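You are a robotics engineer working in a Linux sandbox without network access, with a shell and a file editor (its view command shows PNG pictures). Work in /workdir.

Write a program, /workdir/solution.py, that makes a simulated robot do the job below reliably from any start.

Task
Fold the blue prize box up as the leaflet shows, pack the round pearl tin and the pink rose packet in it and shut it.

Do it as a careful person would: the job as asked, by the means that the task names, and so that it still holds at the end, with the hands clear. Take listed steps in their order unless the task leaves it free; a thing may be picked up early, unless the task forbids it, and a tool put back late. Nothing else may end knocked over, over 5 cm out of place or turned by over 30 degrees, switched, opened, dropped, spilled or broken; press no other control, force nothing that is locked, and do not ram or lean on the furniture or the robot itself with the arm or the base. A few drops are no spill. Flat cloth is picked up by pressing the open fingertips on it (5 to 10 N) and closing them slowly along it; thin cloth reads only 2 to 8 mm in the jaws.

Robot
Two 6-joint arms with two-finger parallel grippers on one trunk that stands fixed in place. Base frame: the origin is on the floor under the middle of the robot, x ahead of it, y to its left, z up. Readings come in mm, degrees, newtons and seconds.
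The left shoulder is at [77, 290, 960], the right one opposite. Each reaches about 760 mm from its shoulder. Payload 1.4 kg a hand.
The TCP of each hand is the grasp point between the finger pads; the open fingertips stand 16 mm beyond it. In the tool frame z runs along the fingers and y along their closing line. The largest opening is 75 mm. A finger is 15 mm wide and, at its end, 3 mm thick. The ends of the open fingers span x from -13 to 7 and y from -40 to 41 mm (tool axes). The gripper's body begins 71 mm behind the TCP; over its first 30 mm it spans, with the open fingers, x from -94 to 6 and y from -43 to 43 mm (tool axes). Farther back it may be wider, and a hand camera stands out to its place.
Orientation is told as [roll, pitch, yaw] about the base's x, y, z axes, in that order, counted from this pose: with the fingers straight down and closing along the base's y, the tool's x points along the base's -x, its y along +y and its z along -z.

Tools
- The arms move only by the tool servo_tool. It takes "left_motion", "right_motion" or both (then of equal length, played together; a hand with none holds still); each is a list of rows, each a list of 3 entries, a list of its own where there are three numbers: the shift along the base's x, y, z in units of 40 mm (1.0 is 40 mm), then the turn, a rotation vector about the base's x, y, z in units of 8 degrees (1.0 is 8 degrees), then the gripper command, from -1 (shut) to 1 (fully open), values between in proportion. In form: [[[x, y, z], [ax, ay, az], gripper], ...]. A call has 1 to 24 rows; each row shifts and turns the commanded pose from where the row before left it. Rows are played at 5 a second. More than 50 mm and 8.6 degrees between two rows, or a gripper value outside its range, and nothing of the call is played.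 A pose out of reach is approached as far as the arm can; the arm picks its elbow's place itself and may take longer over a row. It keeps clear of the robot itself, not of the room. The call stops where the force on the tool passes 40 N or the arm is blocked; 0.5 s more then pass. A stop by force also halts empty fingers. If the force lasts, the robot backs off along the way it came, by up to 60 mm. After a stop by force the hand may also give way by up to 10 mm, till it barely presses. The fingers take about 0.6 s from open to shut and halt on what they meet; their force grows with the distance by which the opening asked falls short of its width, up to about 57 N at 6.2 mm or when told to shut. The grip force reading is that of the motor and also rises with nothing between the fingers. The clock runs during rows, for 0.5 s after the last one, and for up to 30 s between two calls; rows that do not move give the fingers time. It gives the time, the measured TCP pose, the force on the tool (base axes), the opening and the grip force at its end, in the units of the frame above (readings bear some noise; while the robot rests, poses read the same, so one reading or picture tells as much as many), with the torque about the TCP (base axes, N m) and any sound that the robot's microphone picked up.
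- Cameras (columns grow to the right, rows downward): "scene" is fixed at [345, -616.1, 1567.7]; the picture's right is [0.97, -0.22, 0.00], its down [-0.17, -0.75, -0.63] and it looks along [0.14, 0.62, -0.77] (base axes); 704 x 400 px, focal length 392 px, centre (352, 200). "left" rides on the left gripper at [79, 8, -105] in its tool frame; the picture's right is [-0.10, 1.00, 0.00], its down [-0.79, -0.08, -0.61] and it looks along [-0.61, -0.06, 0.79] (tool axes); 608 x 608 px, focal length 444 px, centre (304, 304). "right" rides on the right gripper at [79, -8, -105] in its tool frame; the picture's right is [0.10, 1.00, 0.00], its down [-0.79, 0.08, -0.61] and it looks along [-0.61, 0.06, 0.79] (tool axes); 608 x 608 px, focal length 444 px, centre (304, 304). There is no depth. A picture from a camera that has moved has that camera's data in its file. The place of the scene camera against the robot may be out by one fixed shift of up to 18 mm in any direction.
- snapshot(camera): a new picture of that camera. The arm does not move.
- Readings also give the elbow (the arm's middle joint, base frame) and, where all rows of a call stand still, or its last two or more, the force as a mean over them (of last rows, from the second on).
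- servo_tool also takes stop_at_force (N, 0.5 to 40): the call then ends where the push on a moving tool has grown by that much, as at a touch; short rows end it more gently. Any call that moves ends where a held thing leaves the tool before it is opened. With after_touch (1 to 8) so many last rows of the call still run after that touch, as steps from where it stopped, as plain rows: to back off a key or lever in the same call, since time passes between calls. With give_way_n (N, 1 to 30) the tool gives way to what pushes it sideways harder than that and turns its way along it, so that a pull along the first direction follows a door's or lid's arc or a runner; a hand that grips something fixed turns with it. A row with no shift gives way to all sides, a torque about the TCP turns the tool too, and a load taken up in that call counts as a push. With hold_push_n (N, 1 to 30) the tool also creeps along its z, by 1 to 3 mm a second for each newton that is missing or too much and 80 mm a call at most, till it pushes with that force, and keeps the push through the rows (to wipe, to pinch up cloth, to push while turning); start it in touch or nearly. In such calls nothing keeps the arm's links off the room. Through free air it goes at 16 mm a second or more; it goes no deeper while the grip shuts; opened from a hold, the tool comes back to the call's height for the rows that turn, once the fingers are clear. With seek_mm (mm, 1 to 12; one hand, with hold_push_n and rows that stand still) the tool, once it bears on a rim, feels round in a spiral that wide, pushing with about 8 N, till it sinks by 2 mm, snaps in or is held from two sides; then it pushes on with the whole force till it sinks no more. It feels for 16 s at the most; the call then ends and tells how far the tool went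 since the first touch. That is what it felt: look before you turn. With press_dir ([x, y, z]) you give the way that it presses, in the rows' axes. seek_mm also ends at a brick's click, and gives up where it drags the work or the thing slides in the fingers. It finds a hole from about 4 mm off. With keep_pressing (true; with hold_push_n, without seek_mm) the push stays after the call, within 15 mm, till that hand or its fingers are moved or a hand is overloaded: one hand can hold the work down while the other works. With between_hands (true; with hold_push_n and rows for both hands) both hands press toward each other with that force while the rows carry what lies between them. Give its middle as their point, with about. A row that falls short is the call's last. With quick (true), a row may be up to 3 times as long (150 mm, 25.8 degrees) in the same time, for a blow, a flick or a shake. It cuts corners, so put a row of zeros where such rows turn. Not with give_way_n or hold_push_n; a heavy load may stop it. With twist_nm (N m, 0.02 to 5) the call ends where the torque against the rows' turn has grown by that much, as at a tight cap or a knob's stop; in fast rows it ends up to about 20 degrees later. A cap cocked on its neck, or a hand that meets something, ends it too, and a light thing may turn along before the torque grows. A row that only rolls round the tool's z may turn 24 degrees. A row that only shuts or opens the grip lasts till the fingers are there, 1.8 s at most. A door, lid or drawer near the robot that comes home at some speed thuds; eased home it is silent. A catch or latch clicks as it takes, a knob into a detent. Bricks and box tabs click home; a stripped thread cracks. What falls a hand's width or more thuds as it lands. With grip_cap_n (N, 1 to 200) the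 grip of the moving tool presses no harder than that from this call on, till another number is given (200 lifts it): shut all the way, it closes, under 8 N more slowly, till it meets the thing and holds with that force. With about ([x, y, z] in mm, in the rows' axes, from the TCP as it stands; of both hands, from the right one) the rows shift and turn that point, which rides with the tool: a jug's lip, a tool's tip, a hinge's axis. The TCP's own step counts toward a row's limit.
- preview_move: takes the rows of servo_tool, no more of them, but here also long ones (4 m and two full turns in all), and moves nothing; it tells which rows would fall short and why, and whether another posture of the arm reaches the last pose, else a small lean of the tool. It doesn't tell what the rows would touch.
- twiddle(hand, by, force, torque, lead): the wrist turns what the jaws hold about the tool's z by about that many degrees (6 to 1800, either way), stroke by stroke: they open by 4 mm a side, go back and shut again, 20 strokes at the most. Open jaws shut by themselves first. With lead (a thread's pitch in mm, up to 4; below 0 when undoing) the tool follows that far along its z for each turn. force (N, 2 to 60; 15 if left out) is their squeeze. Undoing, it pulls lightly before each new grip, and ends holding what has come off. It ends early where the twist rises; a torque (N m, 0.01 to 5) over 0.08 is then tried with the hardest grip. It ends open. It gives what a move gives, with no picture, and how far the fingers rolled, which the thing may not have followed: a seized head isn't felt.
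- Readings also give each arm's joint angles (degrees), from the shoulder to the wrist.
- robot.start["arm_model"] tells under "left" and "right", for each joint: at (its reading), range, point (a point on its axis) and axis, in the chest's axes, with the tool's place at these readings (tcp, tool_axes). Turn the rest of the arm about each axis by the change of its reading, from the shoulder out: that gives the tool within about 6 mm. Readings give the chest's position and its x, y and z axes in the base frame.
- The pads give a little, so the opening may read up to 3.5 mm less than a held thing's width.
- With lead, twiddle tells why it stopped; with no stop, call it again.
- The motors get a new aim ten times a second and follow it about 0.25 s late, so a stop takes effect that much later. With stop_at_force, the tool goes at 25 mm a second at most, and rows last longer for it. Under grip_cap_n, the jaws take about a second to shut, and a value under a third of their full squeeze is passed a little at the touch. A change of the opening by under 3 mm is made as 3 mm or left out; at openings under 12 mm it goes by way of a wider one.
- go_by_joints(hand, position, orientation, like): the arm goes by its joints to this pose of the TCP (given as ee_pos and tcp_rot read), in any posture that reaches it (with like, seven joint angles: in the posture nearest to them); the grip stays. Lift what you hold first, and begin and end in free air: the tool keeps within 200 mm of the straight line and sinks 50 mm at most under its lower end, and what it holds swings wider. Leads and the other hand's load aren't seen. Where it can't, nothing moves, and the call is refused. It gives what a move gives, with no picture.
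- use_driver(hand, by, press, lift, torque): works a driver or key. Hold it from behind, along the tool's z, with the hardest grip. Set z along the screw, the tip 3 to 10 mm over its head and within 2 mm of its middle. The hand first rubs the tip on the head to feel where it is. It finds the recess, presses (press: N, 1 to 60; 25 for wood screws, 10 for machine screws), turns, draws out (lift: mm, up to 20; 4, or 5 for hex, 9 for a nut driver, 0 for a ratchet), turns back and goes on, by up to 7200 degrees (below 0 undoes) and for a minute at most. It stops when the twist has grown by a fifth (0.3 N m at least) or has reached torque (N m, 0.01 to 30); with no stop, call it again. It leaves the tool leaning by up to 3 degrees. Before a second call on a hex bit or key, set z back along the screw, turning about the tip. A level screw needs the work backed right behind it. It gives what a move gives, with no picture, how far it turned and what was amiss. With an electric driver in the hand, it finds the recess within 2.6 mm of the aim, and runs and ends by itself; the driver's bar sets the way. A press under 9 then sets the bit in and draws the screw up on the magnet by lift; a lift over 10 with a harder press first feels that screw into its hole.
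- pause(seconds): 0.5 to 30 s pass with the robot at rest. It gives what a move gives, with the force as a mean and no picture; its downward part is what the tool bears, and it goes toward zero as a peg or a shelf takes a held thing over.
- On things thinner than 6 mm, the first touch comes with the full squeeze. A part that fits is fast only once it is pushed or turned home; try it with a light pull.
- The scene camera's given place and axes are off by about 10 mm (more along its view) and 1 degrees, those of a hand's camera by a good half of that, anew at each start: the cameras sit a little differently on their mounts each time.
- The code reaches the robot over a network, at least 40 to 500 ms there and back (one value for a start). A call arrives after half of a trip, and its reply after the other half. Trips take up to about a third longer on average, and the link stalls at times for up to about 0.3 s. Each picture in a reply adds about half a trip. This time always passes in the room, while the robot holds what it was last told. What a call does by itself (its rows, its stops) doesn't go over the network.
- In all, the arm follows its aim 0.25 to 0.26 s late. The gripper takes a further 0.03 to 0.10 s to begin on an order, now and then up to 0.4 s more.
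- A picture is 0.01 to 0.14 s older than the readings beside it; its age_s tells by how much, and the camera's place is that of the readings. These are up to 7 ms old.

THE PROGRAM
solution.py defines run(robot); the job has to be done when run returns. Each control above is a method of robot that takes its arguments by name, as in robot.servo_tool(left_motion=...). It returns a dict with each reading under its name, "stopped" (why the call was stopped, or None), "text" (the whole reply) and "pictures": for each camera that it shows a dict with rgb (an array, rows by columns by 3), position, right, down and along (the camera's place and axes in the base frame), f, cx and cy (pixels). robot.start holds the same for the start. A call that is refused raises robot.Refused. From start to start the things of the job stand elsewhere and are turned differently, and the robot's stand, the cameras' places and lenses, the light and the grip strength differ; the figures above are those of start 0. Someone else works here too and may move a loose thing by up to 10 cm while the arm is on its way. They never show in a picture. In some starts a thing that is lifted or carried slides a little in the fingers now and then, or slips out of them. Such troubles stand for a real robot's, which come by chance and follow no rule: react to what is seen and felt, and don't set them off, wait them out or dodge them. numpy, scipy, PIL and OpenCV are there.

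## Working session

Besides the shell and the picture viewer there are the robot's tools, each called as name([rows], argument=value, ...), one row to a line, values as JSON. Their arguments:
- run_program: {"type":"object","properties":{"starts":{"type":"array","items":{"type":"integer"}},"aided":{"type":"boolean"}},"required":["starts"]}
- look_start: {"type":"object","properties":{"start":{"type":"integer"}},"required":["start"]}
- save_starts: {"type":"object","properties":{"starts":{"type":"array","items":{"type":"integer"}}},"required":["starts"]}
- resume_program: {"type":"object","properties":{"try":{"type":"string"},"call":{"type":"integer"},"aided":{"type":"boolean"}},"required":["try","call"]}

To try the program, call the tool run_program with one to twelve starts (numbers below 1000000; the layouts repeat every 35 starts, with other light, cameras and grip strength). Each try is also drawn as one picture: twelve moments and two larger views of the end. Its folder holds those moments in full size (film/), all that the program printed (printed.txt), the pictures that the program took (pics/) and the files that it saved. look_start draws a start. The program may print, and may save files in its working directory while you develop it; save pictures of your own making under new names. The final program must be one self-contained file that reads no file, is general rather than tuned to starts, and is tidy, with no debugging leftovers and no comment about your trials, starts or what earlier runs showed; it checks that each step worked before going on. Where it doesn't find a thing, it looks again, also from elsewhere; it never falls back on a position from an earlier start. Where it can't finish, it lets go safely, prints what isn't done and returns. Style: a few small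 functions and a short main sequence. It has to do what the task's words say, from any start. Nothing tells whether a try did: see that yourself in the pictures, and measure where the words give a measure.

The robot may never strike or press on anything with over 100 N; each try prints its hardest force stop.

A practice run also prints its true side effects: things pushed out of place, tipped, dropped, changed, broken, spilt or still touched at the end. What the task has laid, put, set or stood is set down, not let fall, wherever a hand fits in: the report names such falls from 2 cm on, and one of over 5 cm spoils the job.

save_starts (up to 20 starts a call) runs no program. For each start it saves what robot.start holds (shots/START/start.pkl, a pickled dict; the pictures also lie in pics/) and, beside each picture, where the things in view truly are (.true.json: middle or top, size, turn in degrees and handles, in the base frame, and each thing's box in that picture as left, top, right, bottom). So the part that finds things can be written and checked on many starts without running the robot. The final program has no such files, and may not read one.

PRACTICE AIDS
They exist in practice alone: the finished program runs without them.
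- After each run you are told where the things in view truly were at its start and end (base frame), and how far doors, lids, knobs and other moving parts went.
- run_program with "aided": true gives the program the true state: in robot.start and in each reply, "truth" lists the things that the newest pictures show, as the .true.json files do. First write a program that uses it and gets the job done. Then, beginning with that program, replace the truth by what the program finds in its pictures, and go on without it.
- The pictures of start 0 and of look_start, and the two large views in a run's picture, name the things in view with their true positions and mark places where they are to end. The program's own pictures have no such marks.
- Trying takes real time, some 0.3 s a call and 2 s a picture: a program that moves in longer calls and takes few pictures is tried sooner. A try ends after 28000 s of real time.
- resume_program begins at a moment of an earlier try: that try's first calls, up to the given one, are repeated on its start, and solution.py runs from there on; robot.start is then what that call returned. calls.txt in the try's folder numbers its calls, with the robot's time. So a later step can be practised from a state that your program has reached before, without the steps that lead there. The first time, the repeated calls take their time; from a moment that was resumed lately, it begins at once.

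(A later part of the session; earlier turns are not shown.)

```bash
cd /workdir; cat src/a_base.py src/b_box.py src/d_model.py
```

```text
"""Fold the blue prize box, pack the pearl tin and the rose packet in it and shut it.

Lengths are in mm and angles in degrees. In the box's frame the origin is under the middle of its floor,
x points away from the robot, y towards the front wall and z up.
"""
import re
from contextlib import suppress
from copy import deepcopy
from functools import partial
from itertools import product

import cv2
import numpy as np
from scipy.spatial import cKDTree
from scipy.spatial.distance import cdist
from scipy.spatial.transform import Rotation

HANDS = {"left": 1, "right": -1}
OTHER = {"left": "right", "right": "left"}
X, Y, Z = np.eye(3)
TABLE = 750.0       # height of its top


class Failed(Exception):
    """A step of the job could not be done."""


# ---------------------------------------------------------------- geometry

def vec(*values):
    return np.array(values, float)


def unit(v):
    return v / np.maximum(np.linalg.norm(v, axis=-1, keepdims=True), 1e-9)


def grid(*ranges):
    return np.stack(np.meshgrid(*ranges, indexing="ij"), axis=-1).reshape(-1, len(ranges)).astype(float)


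def turn(rotation_vector):
    return cv2.Rodrigues(np.radians(rotation_vector))[0]


def turn_vector(matrix):
    return Rotation.from_matrix(matrix).as_rotvec(degrees=True)


def tool_axes(roll, pitch, yaw):
    return Rotation.from_euler("xyz", [roll, pitch, yaw], degrees=True).as_matrix() @ np.diag([-1.0, 1, -1])


# ---------------------------------------------------------------- arms

TIP = vec(1.5, 0, 16)           # middle of the shut fingers' end, in the tool frame
UPPER_ARM, FOREARM, WRIST, TOOL = vec(0, 0, 264), vec(-60, 0, 245), vec(0, 0, 74), vec(44, 0, 166.5)
JOINT_MIN, JOINT_MAX = vec(-148, -88, 32, -88, 2, -118), vec(173, 118, 175, 88, 178, 118)

STIFFNESS = np.radians(vec(80, 80, 80, 10, 10, 10))     # N m a degree
STICKING = vec(0.2, 0.4, 0.45, 0.3, 0.3, 0.3)           # how far each joint trails its command
FLEX = 0.07                                             # give that the joints' readings miss, as a share


def arm_root(hand):
    return vec(60, 300 * HANDS[hand], 960)


def joint_angles(hand, position, axes):
    """The joint angles for a TCP pose, and how much farther the arm could stretch."""
    side = HANDS[hand]
    wrist = position - axes @ TOOL - arm_root(hand)
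    out = unit(wrist * (1, 1, 0))
    across = np.cross(Z, out)
    link = unit(axes[:, 2] - (axes[:, 2] @ across) * across)
    end = wrist - WRIST[2] * link - 20 * out
    upper, fore, span = UPPER_ARM[2], np.linalg.norm(FOREARM), np.linalg.norm(end)
    bend = np.arccos(np.clip((span ** 2 - upper ** 2 - fore ** 2) / (2 * upper * fore), -1, 1))
    shoulder = np.arctan2(end @ out, end[2]) - np.arctan2(fore * np.sin(bend), upper + fore * np.cos(bend))
    elbow = bend + np.arctan2(-FOREARM[0], FOREARM[2])
    pitch = np.arctan2(link @ out, link[2]) % (2 * np.pi) - shoulder - elbow
    neutral = np.cross(across, link)
    roll = np.arctan2(np.cross(axes[:, 0], neutral) @ axes[:, 2], neutral @ axes[:, 0])
    angles = (-side * np.arctan2(out[1], out[0]), shoulder, elbow, pitch,
              np.pi / 2 + side * np.arcsin(axes[:, 2] @ across), side * roll)
    return np.degrees(angles), upper + fore - span


def joint_lines(hand, angles):
    """Direction of, and a point on, each joint's axis, and the TCP's pose."""
    side = HANDS[hand]
    links = (0 * X, 20 * X, UPPER_ARM, FOREARM, WRIST, 0 * X)
    hinges = (-side * Z, Y, Y, Y, -side * X, -side * Z)
    point, frame, directions, points = arm_root(hand), np.eye(3), [], []
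    for link, hinge, angle in zip(links, hinges, angles - vec(0, 0, 0, 0, 90, 0)):
        point = point + frame @ link
        directions.append(frame @ hinge)
        points.append(point)
        frame = frame @ turn(hinge * angle)
    return np.array(directions), np.array(points), (point + frame @ TOOL, frame)


def give_per_newton(hand, angles):
    """How far each joint's command must lead it for the fingertips to push along x, y or z."""
    directions, points, (position, axes) = joint_lines(hand, angles)
    return np.cross(directions, position + axes @ TIP - points) / 1000 / STIFFNESS[:, None] * (1 + FLEX)


def reach_margin(hand, position, axes):
    angles, stretch = joint_angles(hand, position, axes)
    return min(stretch - 3, np.min(angles - JOINT_MIN), np.min(JOINT_MAX - angles))


# Spread of an arm's faults: joint offsets, sag under weight (3 joints), play in the wrist (2), shift of its root.
ARM_SPREAD = np.r_[1, 1, 1, 2, 1.3, 2, [0.15] * 3, [0.3] * 2, [1.0] * 3]


def fault_effects(hand, position, axes):
    """Shift and turn of the TCP (6 rows) for a unit of each of the arm's faults."""
    directions, points, _ = joint_lines(hand, joint_angles(hand, position, axes)[0])
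    masses = ((1, 1.4, (points[1] + points[2]) / 2), (2, 1.0, (points[2] + points[3]) / 2),
              (3, 0.45, 0.3 * points[3] + 0.7 * points[4]), (4, 1.1, points[4] + axes @ vec(5, 0, 65)))
    load = np.array([sum(9.81e-3 * mass * np.cross(Z, centre - points[j]) @ directions[j]
                         for last, mass, centre in masses if last >= j) for j in range(6)])
    joints = np.c_[np.radians(np.cross(directions, position - points)), directions].T
    return np.c_[joints, joints[:, 1:4] * load[1:4], joints[:, 3:5] * np.tanh(load[3:5] / 0.1), np.eye(6)[:, :3]]


# ---------------------------------------------------------------- the box

CARD = 2.6                      # thickness
HALF_X, HALF_Y, WALL = 91.5, 81.5, 48.0


def both_halves(*points):
    return list(points) + [(-x, y) for x, y in reversed(points)]


def cutting_pattern():
    """For each panel: its parent, the way it points from its crease, the crease's distance and its outline."""
    panels = {
        "floor": (None, X, 0, both_halves((91.5, -81.5), (91.5, 81.5))),
        "front": ("floor", Y, 81.5, both_halves((91.5, 81.5), (91.5, 130.3))),
        "rim": ("front", Y, 129.5, both_halves((89, 129.5), (88.6, 136.5))),
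        "inner": ("rim", Y, 136.5, both_halves((88.6, 136.5), (85.8, 182.4), (68.3, 182.4), (65.6, 185.4),
                                               (35.2, 185.4), (32.7, 182.4))),
        "back": ("floor", -Y, 81.6, both_halves((91.5, -130.4), (91.5, -81.5))),
        "lid": ("back", -Y, 129.7, both_halves((87.8, -283.2), (87.8, -129.7))),
        "flap": ("lid", -Y, 282.7, both_halves((70.4, -322.7), (82.2, -282.7)))}
    halves = {
        "side": ("floor", X, 91.5, [(91.5, -79), (139.4, -79), (139.4, 79), (91.5, 79)]),
        "front ear": ("side", Y, 78.1, [(94.8, 78), (137.5, 78), (137.5, 118.1), (127.5, 138.1), (94.8, 138.1)]),
        "back ear": ("side", -Y, 78.1, [(94.8, -78), (94.8, -133.7), (127.5, -133.7), (137.5, -113.8), (137.5, -78)]),
        "wing": ("lid", X, 87.0, [(87, -276.4), (126.9, -260.6), (126.9, -179.9), (115.9, -158.7), (102.8, -142.4),
                                  (87, -134.7)])}
    for where, flip in (("far ", 1), ("near ", -1)):
        for name, (parent, way, crease, outline) in halves.items():
            panels[where + name] = (where + parent if parent == "side" else parent, way * (flip, 1, 1), crease,
                                    [(flip * x, y) for x, y in outline][::flip])
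    return panels


PANELS = cutting_pattern()
NAMES = list(PANELS)
SLOTS = [[(x, 72.6), (x, 77.3), (x + 36.7, 77.3), (x + 36.7, 72.6)] for x in (32.0, -68.7)]


def carried_by():
    """Which creases (columns) move which panels (rows)."""
    table = np.eye(len(NAMES))
    for k, name in enumerate(NAMES[1:], 1):
        table[k] += table[NAMES.index(PANELS[name][0])]
    return table[:, 1:]


def pattern_map():
    """The flat card as a picture of panel numbers, a pixel a millimetre; -1 beside it."""
    picture = np.full((2 * PATTERN_REACH, 2 * PATTERN_REACH), -1, np.int32)
    for k, outline in [(k, PANELS[name][3]) for k, name in enumerate(NAMES)] + [(-1, slot) for slot in SLOTS]:
        cv2.fillPoly(picture, [np.round(np.add(outline, PATTERN_REACH)).astype(np.int32)], k)
    return picture


def panel_at(spots):
    cells = np.clip(np.round(spots[..., :2]) + PATTERN_REACH, 0, 2 * PATTERN_REACH - 1).astype(int)
    return PATTERN[cells[..., 1], cells[..., 0]]


def edge_samples():
    """Points on the upper and lower edges of all panels: panel, place and the step to the next one."""
    rows = []
    for k, outline in [(k, PANELS[name][3]) for k, name in enumerate(NAMES)] + [(0, slot) for slot in SLOTS]:
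        for a, b in zip(np.array(outline), np.roll(outline, -1, axis=0)):
            count = int(np.ceil(np.linalg.norm(b - a) / 2))
            rows += [(k, *(a + (b - a) * (i + 0.5) / count), z, *(b - a) / count, 0)
                     for i in range(count) for z in (0.1, CARD - 0.1)]
    rows = np.array(rows)
    return rows[:, 0].astype(int), rows[:, 1:4], rows[:, 4:]


def face_samples():
    """Points spread over the faces and edges of all panels: panel and place."""
    spots = grid(np.arange(-144, 145, 12), np.arange(-318, 186, 12), [CARD])
    panels = panel_at(spots)
    return np.r_[panels[panels >= 0], EDGE_PANEL[::13]], np.r_[spots[panels >= 0], EDGE_POINT[::13]]


CARRIED_BY = carried_by()
PATTERN_REACH = 330
PATTERN = pattern_map()
EDGE_PANEL, EDGE_POINT, EDGE_STEP = edge_samples()
EDGE_IS_CUT = panel_at(EDGE_POINT + 1.5 * unit(np.cross(EDGE_STEP, Z))) < 0
FACE_PANEL, FACE_POINT = face_samples()


def fold(angles):
    """For these crease angles: each panel's turn and shift, and each crease's direction and place."""
    turns, shifts, directions, points = [np.eye(3)], [np.zeros(3)], [], []
    for name, angle in zip(NAMES[1:], angles):
        parent, way, crease, _ = PANELS[name]
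        k, axis, point = NAMES.index(parent), np.cross(way, Z), way * crease + Z * CARD / 2
        directions.append(turns[k] @ axis)
        points.append(turns[k] @ point + shifts[k])
        turns.append(turns[k] @ turn(axis * angle))
        shifts.append(points[-1] - turns[-1] @ point)
    return [np.array(part) for part in (turns, shifts, directions, points)]


def card_points(angles, flat="floor"):
    """Points all over the folded card, while the panel named flat lies on the table."""
    turns, shifts = fold(angles)[:2]
    base = NAMES.index(flat)
    return (np.einsum("nij,nj->ni", turns[FACE_PANEL], FACE_POINT) + shifts[FACE_PANEL] - shifts[base]) @ turns[base]


def raised_card(angles, flat="floor", without=()):
    """Points on the parts of the card that stand off the table."""
    points = card_points(angles, flat)
    return points[(points[:, 2] > 12) & ~np.isin(FACE_PANEL, [NAMES.index(name) for name in without])]


def with_angles(angles, changes):
    return np.array([changes.get(name, angle) for name, angle in zip(NAMES[1:], angles)])


def on_panel(angles, name, spot, flat="floor"):
    """Where a spot on a panel's outside is, which way the panel points and which way it folds,
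    while the panel named flat lies on the table."""
    turns, shifts = fold(angles)[:2]
    k, base = NAMES.index(name), NAMES.index(flat)
    place = turns[k] @ vec(*spot, 0) + shifts[k] - shifts[base]
    return np.array([place, turns[k] @ PANELS[name][1], turns[k][:, 2]]) @ turns[base]


# ---------------------------------------------------------------- what is where

PLAY = 0.15         # how far the joints stray from their usual faults in any one picture
BOX_POSE = [0, 1, 5]


class World:
    """A Kalman estimate of the arms' faults, the cameras' mounts, the box's pose and its crease angles."""

    def __init__(self):
        spreads = {"box": [15, 15, 0.3, 0.05, 0.05, 3], "creases": [0.05] * (len(NAMES) - 1)}
        for hand in HANDS:
            spreads.update({hand: ARM_SPREAD, hand + " camera": [6, 4.5, 6] + [0.6] * 3, hand + " play": [PLAY] * 6})
        ends = np.cumsum([len(spread) for spread in spreads.values()])
        self.part = {name: np.arange(end - len(spread), end) for (name, spread), end in zip(spreads.items(), ends)}
        self.state = np.zeros(ends[-1])
        self.state[2] = TABLE
        self.cover = np.diag(np.concatenate(list(spreads.values())) ** 2.0)
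        self.mounts = {}

    def __getitem__(self, name):
        return self.state[self.part[name]]

    def reset(self, index, values, spreads):
        """Replaces a part of the estimate by a fresh guess."""
        self.state[index] = values
        self.cover[index, :] = self.cover[:, index] = 0
        self.cover[index, index] = np.square(spreads)

    def loosen(self, shift):
        """Allows for the box having shifted by about this much, and its started creases having settled."""
        self.cover[BOX_POSE, BOX_POSE] += np.square([shift, shift, shift / 3])
        started = self.part["creases"][self["creases"] > 3]
        self.cover[started, started] += (shift / 3) ** 2

    def expect(self, crease, angle, spread):
        self.reset(self.part["creases"][NAMES.index(crease) - 1], angle, spread)

    def angle(self, crease):
        return self["creases"][NAMES.index(crease) - 1]

    def doubt(self, crease):
        return np.sqrt(np.diag(self.cover)[self.part["creases"][NAMES.index(crease) - 1]])

    def box(self):
        pose = self["box"]
        return pose[:3], turn([pose[3], pose[4], 0]) @ turn(Z * pose[5])

    def true_pose(self, hand, position, axes):
        error = fault_effects(hand, position, axes) @ self[hand]
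        return position + error[:3], turn(error[3:]) @ axes

    def read_pose(self, hand, position, axes):
        """What the arm reads when its TCP is truly at this pose."""
        error = fault_effects(hand, position, axes) @ self[hand]
        error = fault_effects(hand, position - error[:3], turn(-error[3:]) @ axes) @ self[hand]
        return position - error[:3], turn(-error[3:]) @ axes

    def camera(self, shot):
        """A shot's true view in the base frame, and how the state shifts and turns it (6 rows)."""
        hand, (position, axes) = shot.hand, given_pose(shot.picture)
        (offset, tilt), mount = self.mounts[hand], self[hand + " camera"]
        tool = axes @ tilt.T
        tcp = position - tool @ offset
        faults, effects = fault_effects(hand, tcp, tool), np.zeros((6, len(self.state)))
        error = faults @ self[hand] + faults[:, :6] @ self[hand + " play"]
        tool = turn(error[3:]) @ tool
        lever = tool @ (offset + mount[:3])
        faults[:3] += np.radians(np.cross(faults[3:].T, lever)).T
        effects[:, self.part[hand]], effects[:, self.part[hand + " play"]] = faults, faults[:, :6]
        effects[:, self.part[hand + " camera"]] = np.kron(np.eye(2), tool)
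        return View(shot.picture, tcp + error[:3] + lever, tool @ turn(mount[3:]) @ tilt), effects

    def box_view(self, shot):
        view, (origin, frame) = self.camera(shot)[0], self.box()
        return View(shot.picture, frame.T @ (view.position - origin), frame.T @ view.axes)

    def tool_view(self, hand, picture):
        (offset, tilt), mount = self.mounts[hand], self[hand + " camera"]
        return View(picture, offset + mount[:3], turn(mount[3:]) @ tilt)

    def solve(self, prior, misses, slopes, weights):
        """One Gauss-Newton step from the state so far; gives the covariance that goes with it."""
        weighted = slopes.T * weights
        cover = np.linalg.solve(np.eye(len(prior)) + self.cover @ weighted @ slopes, self.cover)
        self.state = prior - cover @ weighted @ (misses + slopes @ (prior - self.state))
        return (cover + cover.T) / 2

    def see_fingers(self, hand, picture, opening):
        """Finds how a hand's camera sits on its mount from its own open fingers."""
        (offset, tilt), prior = self.mounts[hand], self.state.copy()
        nominal = View(picture, offset, tilt)
        shifts, scores = zip(*[find_fingertip(picture, nominal, side, opening) for side in (1, -1)])
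        if min(scores) < 0.3 or np.linalg.norm(shifts[0] - shifts[1]) > 25:
            return False
        ends = np.array([vec(3, side * (opening / 2 + 1), 9) for side in (1, -1)])
        seen = nominal.pixels(ends) + shifts
        for _ in range(3):
            view = self.tool_view(hand, picture)
            slopes = np.zeros((4, len(prior)))
            twice = np.repeat(ends, 2, axis=0)
            pulls = pixel_slopes(view, twice, np.tile(np.eye(2), (2, 1)))
            slopes[:, self.part[hand + " camera"]] = -twist_slopes(pulls, twice - view.position)
            cover = self.solve(prior, (view.pixels(ends) - seen).ravel(), slopes, np.ones(4))
        self.cover = cover
        return True

    def edge_misses(self, shot, index, pixels, normals):
        """How far the edge samples lie beyond the pixels matched to them, and how the state changes that."""
        view, effects = self.camera(shot)
        (origin, frame), (turns, shifts, directions, hinges) = self.box(), fold(self["creases"])
        panels = EDGE_PANEL[index]
        local = np.einsum("nij,nj->ni", turns[panels], EDGE_POINT[index]) + shifts[panels]
        points = local @ frame.T + origin
        pulls = pixel_slopes(view, points, normals)
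        slopes = -twist_slopes(pulls, points - view.position) @ effects
        slopes[:, self.part["box"]] = twist_slopes(pulls, points - origin)
        swings = np.radians(np.cross(directions, local[:, None] - hinges))
        slopes[:, self.part["creases"]] = np.einsum("nki,ni->nk", swings, pulls @ frame) * CARRIED_BY[panels]
        return np.sum((view.pixels(points) - pixels) * normals, axis=1), slopes

    def matches(self, shot, scale):
        """The edges expected in a shot: misses, slopes, weights, panels, lengths and whether they are seen."""
        index, pixels, normals, lengths = expected_edges(shot, self.box_view(shot), self["creases"])
        seen, gaps = shot.nearest_edges(pixels, normals, 5 + 3 * scale)
        misses, slopes = self.edge_misses(shot, index, seen, normals)
        weights = lengths / 16 / (1 + (gaps / (2 * scale + 1.5)) ** 4) / (scale ** 2 + misses ** 2)
        return misses, slopes, weights, EDGE_PANEL[index], lengths, gaps < 3

    def fit(self, shots, scales=(20, 12, 8, 5, 3, 2, 1, 1)):
        """Fits the estimate to the card's edges in one shot from each hand, or from one of them.
        Gives for each panel the length of edge that is expected and the length that is seen."""
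        for shot in shots:
            self.reset(self.part[shot.hand + " play"], 0, PLAY)
        prior = self.state.copy()
        for scale in scales:
            *terms, panels, lengths, seen = map(np.concatenate, zip(*[self.matches(shot, scale) for shot in shots]))
            cover = self.solve(prior, *terms)
        self.cover = cover
        return np.bincount(panels, lengths, len(NAMES)), np.bincount(panels, lengths * seen, len(NAMES))

    def search(self, shots, thing, pose, reach, yaws, step=12, table=None):
        """The pose (x, y, yaw) near this one at which a thing's points show the surfaces that they should,
        and its score, which is about 1 for one clear sighting."""
        (points, rewards), views = thing, [self.camera(shot)[0] for shot in shots]
        for _ in range(3):
            places = grid(*[np.arange(-way, way + 0.1, step) for way in reach], [TABLE]) + (*pose[:2], 0)
            scores = np.zeros((len(yaws), len(places)))
            for (k, yaw), (shot, view) in product(enumerate(yaws), zip(shots, views)):
                kinds = shot.kind_at(view.pixels(places[:, None] + points @ turn(Z * (pose[2] + yaw)).T))
                scores[k] += np.maximum(rewards[range(len(points)), kinds].mean(axis=1), 0) ** 3
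            scores *= table.room(places) > 10 if table else 1
            k, place = np.unravel_index(np.argmax(scores), scores.shape)
            pose, reach, step = vec(*places[place, :2], pose[2] + yaws[k]), (step, step), step / 3
            yaws = np.linspace(-1, 1, 7) * (yaws[1] - yaws[0]) if len(yaws) > 1 else [0]
        return pose, np.cbrt(np.max(scores))

    def search_box(self, shots, reach):
        """Puts the box where its shape covers the most blue and the least table."""
        points = card_points(self["creases"])[::9]
        box = points, np.tile(vec(-1, 1, -0.3, -0.3, 0), (len(points), 1))
        self.reset(BOX_POSE, self.search(shots, box, self.state[BOX_POSE], reach, range(-48, 49, 12), 20)[0], (15, 15, 4))


def pixel_slopes(view, points, normals):
    """How far the points' pixels move along the normals for a shift of the points."""
    local = view.local(points)
    along = -np.sum(normals * local[:, :2], axis=1) / local[:, 2]
    return np.c_[normals, along] * (view.focal / local[:, 2:]) @ view.axes.T


def twist_slopes(pulls, levers):
    return np.c_[pulls, np.radians(np.cross(levers, pulls))]
```

```bash
cd /workdir; cat src/e_rig.py src/f_plan.py
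```

```text
# ---------------------------------------------------------------- moving

class Aim:
    """Where a hand's fingertips are to be, how wide apart, what force they are to exert, and in how many rows.
    Along way, the force is adjusted until they get there. Along feel, they find out where the card truly is."""

    def __init__(self, tip, axes, opening=0.0, push=(0, 0, 0), rows=1, way=None, feel=None):
        self.tip, self.axes, self.opening, self.push = np.array(tip, float), axes, opening, np.array(push, float)
        self.rows, self.way, self.feel = rows, way, feel

    def towards(self, other, share):
        return Aim(self.tip + share * (other.tip - self.tip),
                   turn(share * turn_vector(other.axes @ self.axes.T)) @ self.axes,
                   self.opening + share * (other.opening - self.opening), self.push + share * (other.push - self.push))

    def placed(self, origin, frame):
        return Aim(origin + frame @ self.tip, frame @ self.axes, self.opening, frame @ self.push, self.rows)

    def but(self, shift=0, **changes):
        return Aim(**{**vars(self), "tip": self.tip + shift, "rows": 1, "way": None, "feel": None, **changes})


def row_moves(poses):
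    return np.array([((b[0] - a[0]) / 40, turn_vector(b[1] @ a[1].T) / 8) for a, b in zip(poses, poses[1:])])


def row(shift, spin, opening):
    return [shift.tolist(), spin.tolist(), float(opening / 37.5 - 1)]


def swap_sides(text):
    return re.sub("left|right", lambda word: OTHER[word[0]], text)


class Mirrored:
    """The robot as seen in a mirror, so that a box whose lid lies to the left is folded like any other."""
    FLIP = vec(1, -1, 1)

    def __init__(self, robot):
        self.robot, self.start = robot, self.flipped("", robot.start)

    def flipped(self, name, value):
        if isinstance(value, dict):
            return {swap_sides(key): value["rgb"].shape[1] - part if key == "cx" else self.flipped(key, part)
                    for key, part in value.items()} | ({"right": -self.FLIP * value["right"]} if "rgb" in value else {})
        if name.endswith(("_ee_pos", "_tcp_rot")) or name in ("position", "down", "along"):
            return self.FLIP * value * (-1 if name.endswith("_rot") else 1)
        if name.endswith("_motion"):
            return [[(self.FLIP * shift).tolist(), (-self.FLIP * spin).tolist(), grip] for shift, spin, grip in value]
        return value[:, ::-1] if name == "rgb" else swap_sides(value) if isinstance(value, str) else value

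    def __getattr__(self, tool):
        return lambda **arguments: self.flipped("", getattr(self.robot, tool)(**self.flipped("", arguments)))


class Rig:
    """The robot, moved by the true places of its fingertips."""

    def __init__(self, robot):
        self.robot, self.reading, self.world = robot, robot.start, World()
        self.command, self.aim, self.lead, self.wood, self.obstacles = {}, {}, {}, {}, np.zeros((1, 3))
        self.table, self.place, self.gifts = None, None, {}
        for hand in HANDS:
            self.settle(hand, 75)

    def settle(self, hand, opening):
        """Takes the place where a hand has come to rest as its aim."""
        position, axes = self.world.true_pose(hand, *self.read(hand))
        self.command[hand], self.lead[hand] = self.read(hand), np.zeros(6)
        self.aim[hand] = Aim(position + axes @ TIP, axes, opening)

    def read(self, hand):
        return np.array(self.reading[hand + "_ee_pos"]), tool_axes(*self.reading[hand + "_tcp_rot"])

    def in_box(self, aim):
        origin, frame = self.world.box()
        return aim.placed(-frame.T @ origin, frame.T)

    def state(self, hand):
        """Where a hand truly is in the box's frame, with its force as the give of its joints tells it."""
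        angles = joint_angles(hand, *self.read(hand))[0]
        give = joint_angles(hand, *self.command[hand])[0] - angles - self.lead[hand]
        position, axes = self.world.true_pose(hand, *joint_lines(hand, angles - FLEX * give)[2])
        push = np.linalg.lstsq(give_per_newton(hand, angles) / STICKING[:, None], (1 + FLEX) * give / STICKING,
                               rcond=None)[0]
        return self.in_box(Aim(position + axes @ TIP, axes, self.reading[hand + "_opening"], push))

    def angles_for(self, hand, aim):
        return joint_angles(hand, *self.world.read_pose(hand, aim.tip - aim.axes @ TIP, aim.axes))[0]

    def steps(self, paths, pace, rest):
        """Each hand's path cut into one aim a row, in the base frame."""
        steps = {hand: [self.aim[hand]] for hand in paths}
        for stage in zip(*paths.values()):
            legs = [(steps[hand][-1], aim.placed(*self.world.box())) for hand, aim in zip(paths, stage)]
            count = int(max(max(np.linalg.norm(b.tip - a.tip) / pace, np.linalg.norm(b.push - a.push) / 4, b.rows - 1,
                                np.linalg.norm(turn_vector(b.axes @ a.axes.T)) / 6) for a, b in legs)) + 1
            for hand, (a, b) in zip(paths, legs):
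                steps[hand] += [a.towards(b, (k + 1) / count) for k in range(count)]
        return {hand: aims + aims[-1:] * rest for hand, aims in steps.items()}

    def commands(self, hand, aims):
        """The poses to command so that the soft, sticking joints bring the hand to these aims."""
        angles, poses = [self.angles_for(hand, aim) for aim in aims], [self.command[hand]]
        for aim, before, now in zip(aims[1:], angles, angles[1:]):
            self.lead[hand] = np.clip(self.lead[hand] + 2 * (now - before), -STICKING, STICKING)
            poses.append(joint_lines(hand, now + self.lead[hand] + give_per_newton(hand, now) @ aim.push)[2])
        return poses

    def move(self, paths, pace=30, rest=0, **options):
        """Takes each given hand through its list of aims, pace mm a row; tells whether they went all the way."""
        steps, rows = self.steps(paths, pace, rest), {hand: [] for hand in paths}
        poses = {hand: self.commands(hand, aims) for hand, aims in steps.items()}
        moves = {hand: row_moves(way) for hand, way in poses.items()}
        parts = np.max([np.linalg.norm(way, axis=2) / (1.2, 1.05) for way in moves.values()], axis=(0, 2)) // 1 + 1
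        for hand in paths:
            for (shift, spin), aim, count in zip(moves[hand], steps[hand][1:], parts.astype(int)):
                rows[hand] += [row(shift / count, spin / count, aim.opening)] * count
        for first in range(0, len(rows[hand]), 24):
            self.reading = self.robot.servo_tool(**{hand + "_motion": rows[hand][first:first + 24] for hand in rows},
                                                 **options)
            if self.reading["stopped"] or "out of reach" in self.reading["text"]:
                for hand in paths:
                    self.settle(hand, steps[hand][-1].opening)
                return False
        for hand in paths:
            self.command[hand], self.aim[hand] = poses[hand][-1], steps[hand][-1]
        return True

    def objection(self, paths, margin):
        """Why the robot would not take the hands through these aims, if they came nearer it and each other by a margin."""
        motions = {}
        for hand, path in paths.items():
            aims = [path[k].placed(*self.world.box()) for k in np.unique(np.linspace(0, len(path) - 1, 24, dtype=int))]
            poses = [self.command[hand]]
            for aim in aims:
                angles = self.angles_for(hand, aim.but(-margin * vec(0.7, HANDS[hand], 0) * aim.push.any()))
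                poses.append(joint_lines(hand, angles + give_per_newton(hand, angles) @ aim.push)[2])
            motions[hand + "_motion"] = [row(*move, aim.opening) for move, aim in zip(row_moves(poses), aims)]
        lines = self.robot.preview_move(**motions)["text"].splitlines()
        return " ".join(line for line in lines if "fall short" in line)

    def go(self, hand, *aims, **options):
        return self.move({hand: aims}, **options)

    def shot(self, hand, calibrate=False):
        picture, opening = self.robot.snapshot(camera=hand)["pictures"][hand], self.reading[hand + "_opening"]
        if hand not in self.world.mounts:
            self.world.mounts[hand], self.wood[hand] = camera_mount(self.robot.start, hand), wood_tint(picture)
        if calibrate:
            self.world.see_fingers(hand, picture, 75)
        return Shot(hand, picture, self.wood[hand], gripper_mask(picture, self.world.tool_view(hand, picture), opening))


# ---------------------------------------------------------------- choosing how to hold the hands

BEAM = vec(-100, -450, 800), vec(152, 450, 855)     # corners of the beam that carries the arms
ARM_GAP = 30
APPROACH = 4        # number of aims on a hand's way through free air
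PARKED = 350, 300, 210, 0, -20, -72
MOST_LEAD = 110     # the robot calls an arm blocked when its command leads it by much more


def aim_angles(hand, aim):
    return joint_angles(hand, aim.tip - aim.axes @ TIP, aim.axes)[0]


def arm_balls(hand, angles, opening):
    """Centres and radii of balls that fill an arm, the fingers first."""
    directions, points, (position, axes) = joint_lines(hand, angles)
    rods = [((1.5, side * (opening / 2 + 1), 13, 3), (x, side * (opening / 2 + 12), -62, 12))
            for side in (1, -1) for x in (-6, -38, -70)]
    rods += [((x, -32, -80, 13), (x, 32, -80, 13)) for x in (-8, -44, -80)]
    rods += [((-44, 0, -105, 30), (-44, 0, -170, 30)), ((-20, 0, -118, 6), (87, 8 * HANDS[hand], -115, 17))]
    rods = np.array(rods)
    rods[..., :3] = rods[..., :3] @ axes.T + position
    motor = directions[4] * HANDS[hand]
    links = [(points[4] + 30 * motor, points[4] + 62 * motor), (points[3], points[4] + 45 * motor),
             (points[3] - 12 * directions[3], points[3] + 12 * directions[3]), (points[3], points[2])]
    rods = np.r_[rods, np.insert(links, 3, 34, axis=2)]
    return np.linspace(rods[:, 0], rods[:, 1], 7, axis=1).reshape(-1, 4)


def gap_between(balls, others):
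    return np.min(cdist(balls[:, :3], others[:, :3]) - balls[:, 3:] - others[:, 3], initial=99)


def body_gap(hand, balls):
    centres, radii = balls[:-14, :3], balls[:-14, 3]
    return min(np.min(np.linalg.norm(centres - np.clip(centres, *BEAM), axis=1) - radii) - 4,
               np.min(np.linalg.norm((centres - arm_root(hand))[:, :2], axis=1) - radii) - 75)


def stances(ahead, backs, asides, spins):
    """Ways to hold a hand, with their costs: the camera side faces ahead, then the hand is spun and leant.
    The first lean of each list is the best one."""
    upright = np.c_[ahead, np.cross(-Z, ahead), -Z]
    return [(((back - backs[0]) / 15) ** 2 + ((aside - asides[0]) / 20) ** 2,
             turn(np.cross(ahead, Z) * back) @ turn(ahead * aside) @ turn(Z * spin) @ upright)
            for back, aside, spin in product(backs, asides, spins)]


def by_joints(hand, start, end, count):
    """Aims on the way from one aim to another when every joint turns evenly."""
    way = np.linspace(aim_angles(hand, start), aim_angles(hand, end), count + 1)[1:]
    evenly = np.linspace((start.tip[2], start.opening), (end.tip[2], end.opening), count + 1)[1:]
    poses = [joint_lines(hand, angles)[2] for angles in way]
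    return [Aim((*(position + axes @ TIP)[:2], height), axes, opening)
            for (position, axes), (height, opening) in zip(poses, evenly)]


def above(aim, height=85):
    return aim.but(Z * max(height - aim.tip[2], 15), push=0 * Z)


def lookout(hand, x, y, height, roll, pitch, yaw):
    """A pose for the left hand in the base frame, or its mirror image for the right."""
    side = HANDS[hand]
    return Aim((x, y * side, TABLE + height), tool_axes(roll * side, pitch, yaw * side), 75)


def fits(rig, hand, path, card):
    """What it costs an arm to follow a path and the balls that it sweeps; None if it cannot."""
    box = rig.world.box()
    aims = [aim.placed(*box) for aim in path[:2:-2] + path[2::-1] + [above(path[0])]]
    swept, spare = [], 99
    for aim in aims + by_joints(hand, aims[-1], lookout(hand, *PARKED), 9)[:5]:
        angles = aim_angles(hand, aim)
        pushing = angles + give_per_newton(hand, angles) @ aim.push
        spare = min(spare, *(np.minimum(angles, pushing) - JOINT_MIN), *(JOINT_MAX - np.maximum(angles, pushing)))
        if spare < 4:
            return None
        balls = arm_balls(hand, angles, aim.opening)
        spare = min(spare, body_gap(hand, balls), 2 * np.min(card.query(balls[:, :3], distance_upper_bound=90)[0] - balls[:, 3]),
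                    np.min((balls[:, 2] - balls[:, 3])[balls[:, 3] > 11]) - box[0][2] - 10)
        swept.append(balls)
        if aim.push.any():
            swept.append(arm_balls(hand, pushing, aim.opening) - (0, 0, 0, 12))
            lead = np.linalg.norm(joint_lines(hand, pushing)[2][0] + aim.axes @ TIP - aim.tip)
            spare = min(spare, body_gap(hand, swept[-1]) - 18, (MOST_LEAD - lead) / 2)
        if spare < 4:
            return None
    return 12 / spare, np.concatenate(swept)


def options(rig, hand, route, choices, card):
    """The paths that a hand can follow clear of the card, cheapest first. route gives the path for a stance."""
    origin, frame = rig.world.box()
    card = cKDTree(np.r_[card @ frame.T + origin, rig.obstacles])
    found = []
    for cost, axes in choices:
        path = route(axes)
        fit = fits(rig, hand, path, card)
        if fit:
            found.append((cost + fit[0], path, fit[1]))
    return sorted(found, key=lambda option: option[0])


def approach(rig, hand, aim):
    """Aims that take a hand through free air to this one."""
    return [rig.in_box(step) for step in by_joints(hand, rig.aim[hand], aim.placed(*rig.world.box()), APPROACH)]


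def letting_go(aim, opening):
    return [aim.but(push=0 * Z, opening=opening, rows=4), above(aim.but(opening=opening))]


def whole_paths(rig, paths):
    """The paths with their ways in and out; a hand that is done first stays till the other is."""
    length = max(map(len, paths.values()))
    return {hand: approach(rig, hand, above(path[0])) + [path[0].but(12 * Z), path[0].but(rows=3)] + path[1:]
            + [path[-1].but()] * (length - len(path)) + letting_go(path[-1], max(path[0].opening, path[-1].opening))
            for hand, path in paths.items()}


def plan(rig, *jobs):
    """The cheapest paths for one of these jobs. A job gives, for each hand that takes part, a route and stances."""
    choices = [(sum(option[0] for option in chosen), job, chosen) for job in jobs
               for chosen in product(*[options(rig, hand, *job[hand]) for hand in job])]
    for margin in (9, 0):
        gap, refused = ARM_GAP, []
        for _, job, chosen in sorted(choices, key=lambda choice: choice[0])[:6000]:
            _, paths, balls = zip(*chosen)
            if any(path in refused for path in paths):
                continue
            if len(balls) == 1 or (gap_between(balls[0][::3], balls[1][::3]) > gap < gap_between(*balls)):
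                whole = whole_paths(rig, dict(zip(job, paths)))
                objection = rig.objection(whole, margin)
                if not objection:
                    return whole
                if "other arm" in objection:
                    gap = max(gap + 2, gap_between(balls[0], balls[-1]) - 5)
                else:
                    refused += [path for hand, path in zip(job, paths) if hand in objection]
    raise Failed("the hands cannot get at it")


def bracing(hold, step):
    """The force with which a hand holds the card against the other one's push."""
    return *(-0.8 * step.push[:2] * hold.push.any()), hold.push[2]


def drift(rig, hand, aim):
    """The shift and turn on the table by which a hand, and with it the wall that it grips, has left its aim."""
    state = rig.state(hand)
    normal, wanted = state.axes[:, 1] * (1, 1, 0), aim.axes[:, 1] * (1, 1, 0)
    frame = turn(np.degrees(np.cross(wanted, normal)))
    return (state.tip - frame @ aim.tip) * (1, 1, 0), frame


def follow(rig, paths):
    """Plays a plan. Where a finger slips off or is held up, the hands are lifted and the answer is False."""
    lead, *helpers = sorted(paths, key=lambda hand: -sum(aim.way is not None for aim in paths[hand]))
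    first, extra, offset, shifted = APPROACH, 0 * Z, 0 * Z, (0 * Z, np.eye(3))
    if not (rig.move({hand: path[:first] for hand, path in paths.items()}, pace=40, rest=1) and still_there(rig, paths)):
        return False
    for k, aim in enumerate(paths[lead]):
        if aim.way is None and aim.feel is None and k + 1 < len(paths[lead]):
            continue
        way, feel = (0 * Z if direction is None else direction for direction in (aim.way, aim.feel))
        for again in range(3):
            stage = {lead: [step.placed(*shifted).but(offset, push=step.push + extra * step.push.any(), rows=2 if again else step.rows)
                            for step in paths[lead][first:k + 1]]}
            for hand in helpers:
                stage[hand] = [hold.but(push=bracing(hold, step), rows=1 if again else hold.rows) if way.any() or feel.any()
                               else hold for hold, step in zip(paths[hand][first:], stage[lead])]
            moved, first = rig.move(stage, pace=40), k
            for hand in helpers:
                if paths[hand][APPROACH].opening > paths[hand][k].opening == 0:
                    shifted = drift(rig, hand, paths[hand][k])
            miss = aim.placed(*shifted).tip + offset - rig.state(lead).tip
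            DEBUG(rig, lead, '%d x(%.1f,%.1f,%.1f) m(%.0f,%.0f,%.0f)' % (k - 4, *extra, *miss) + (' d(%.0f,%.0f,%.1f)' % (*shifted[0][:2], turn_vector(shifted[1])[2]) if shifted[0].any() else ''), paths)
            if not moved and "left the tool" in rig.reading["text"]:
                continue
            extra = np.clip(extra + 0.08 * miss * way.any(), -4, 4)
            if not moved or miss @ way < 5 or np.linalg.norm(miss) > 30:
                break
        if not moved or miss @ way > 12 or abs(miss @ feel) > 16 or np.linalg.norm(miss) > 30:
            for hand in (lead, *helpers):
                rig.go(hand, *letting_go(rig.state(hand), paths[hand][-1].opening))
            return False
        first, offset = k + 1, offset - feel * (miss @ feel)
    return True


def travel(rig, aims):
    if not rig.move({hand: approach(rig, hand, aim) for hand, aim in aims.items()}, pace=40, rest=1):
        raise Failed("an arm was held up on its way")


def park(rig, pose=PARKED, hands=HANDS):
    travel(rig, {hand: rig.in_box(lookout(hand, *pose)) for hand in hands})
```

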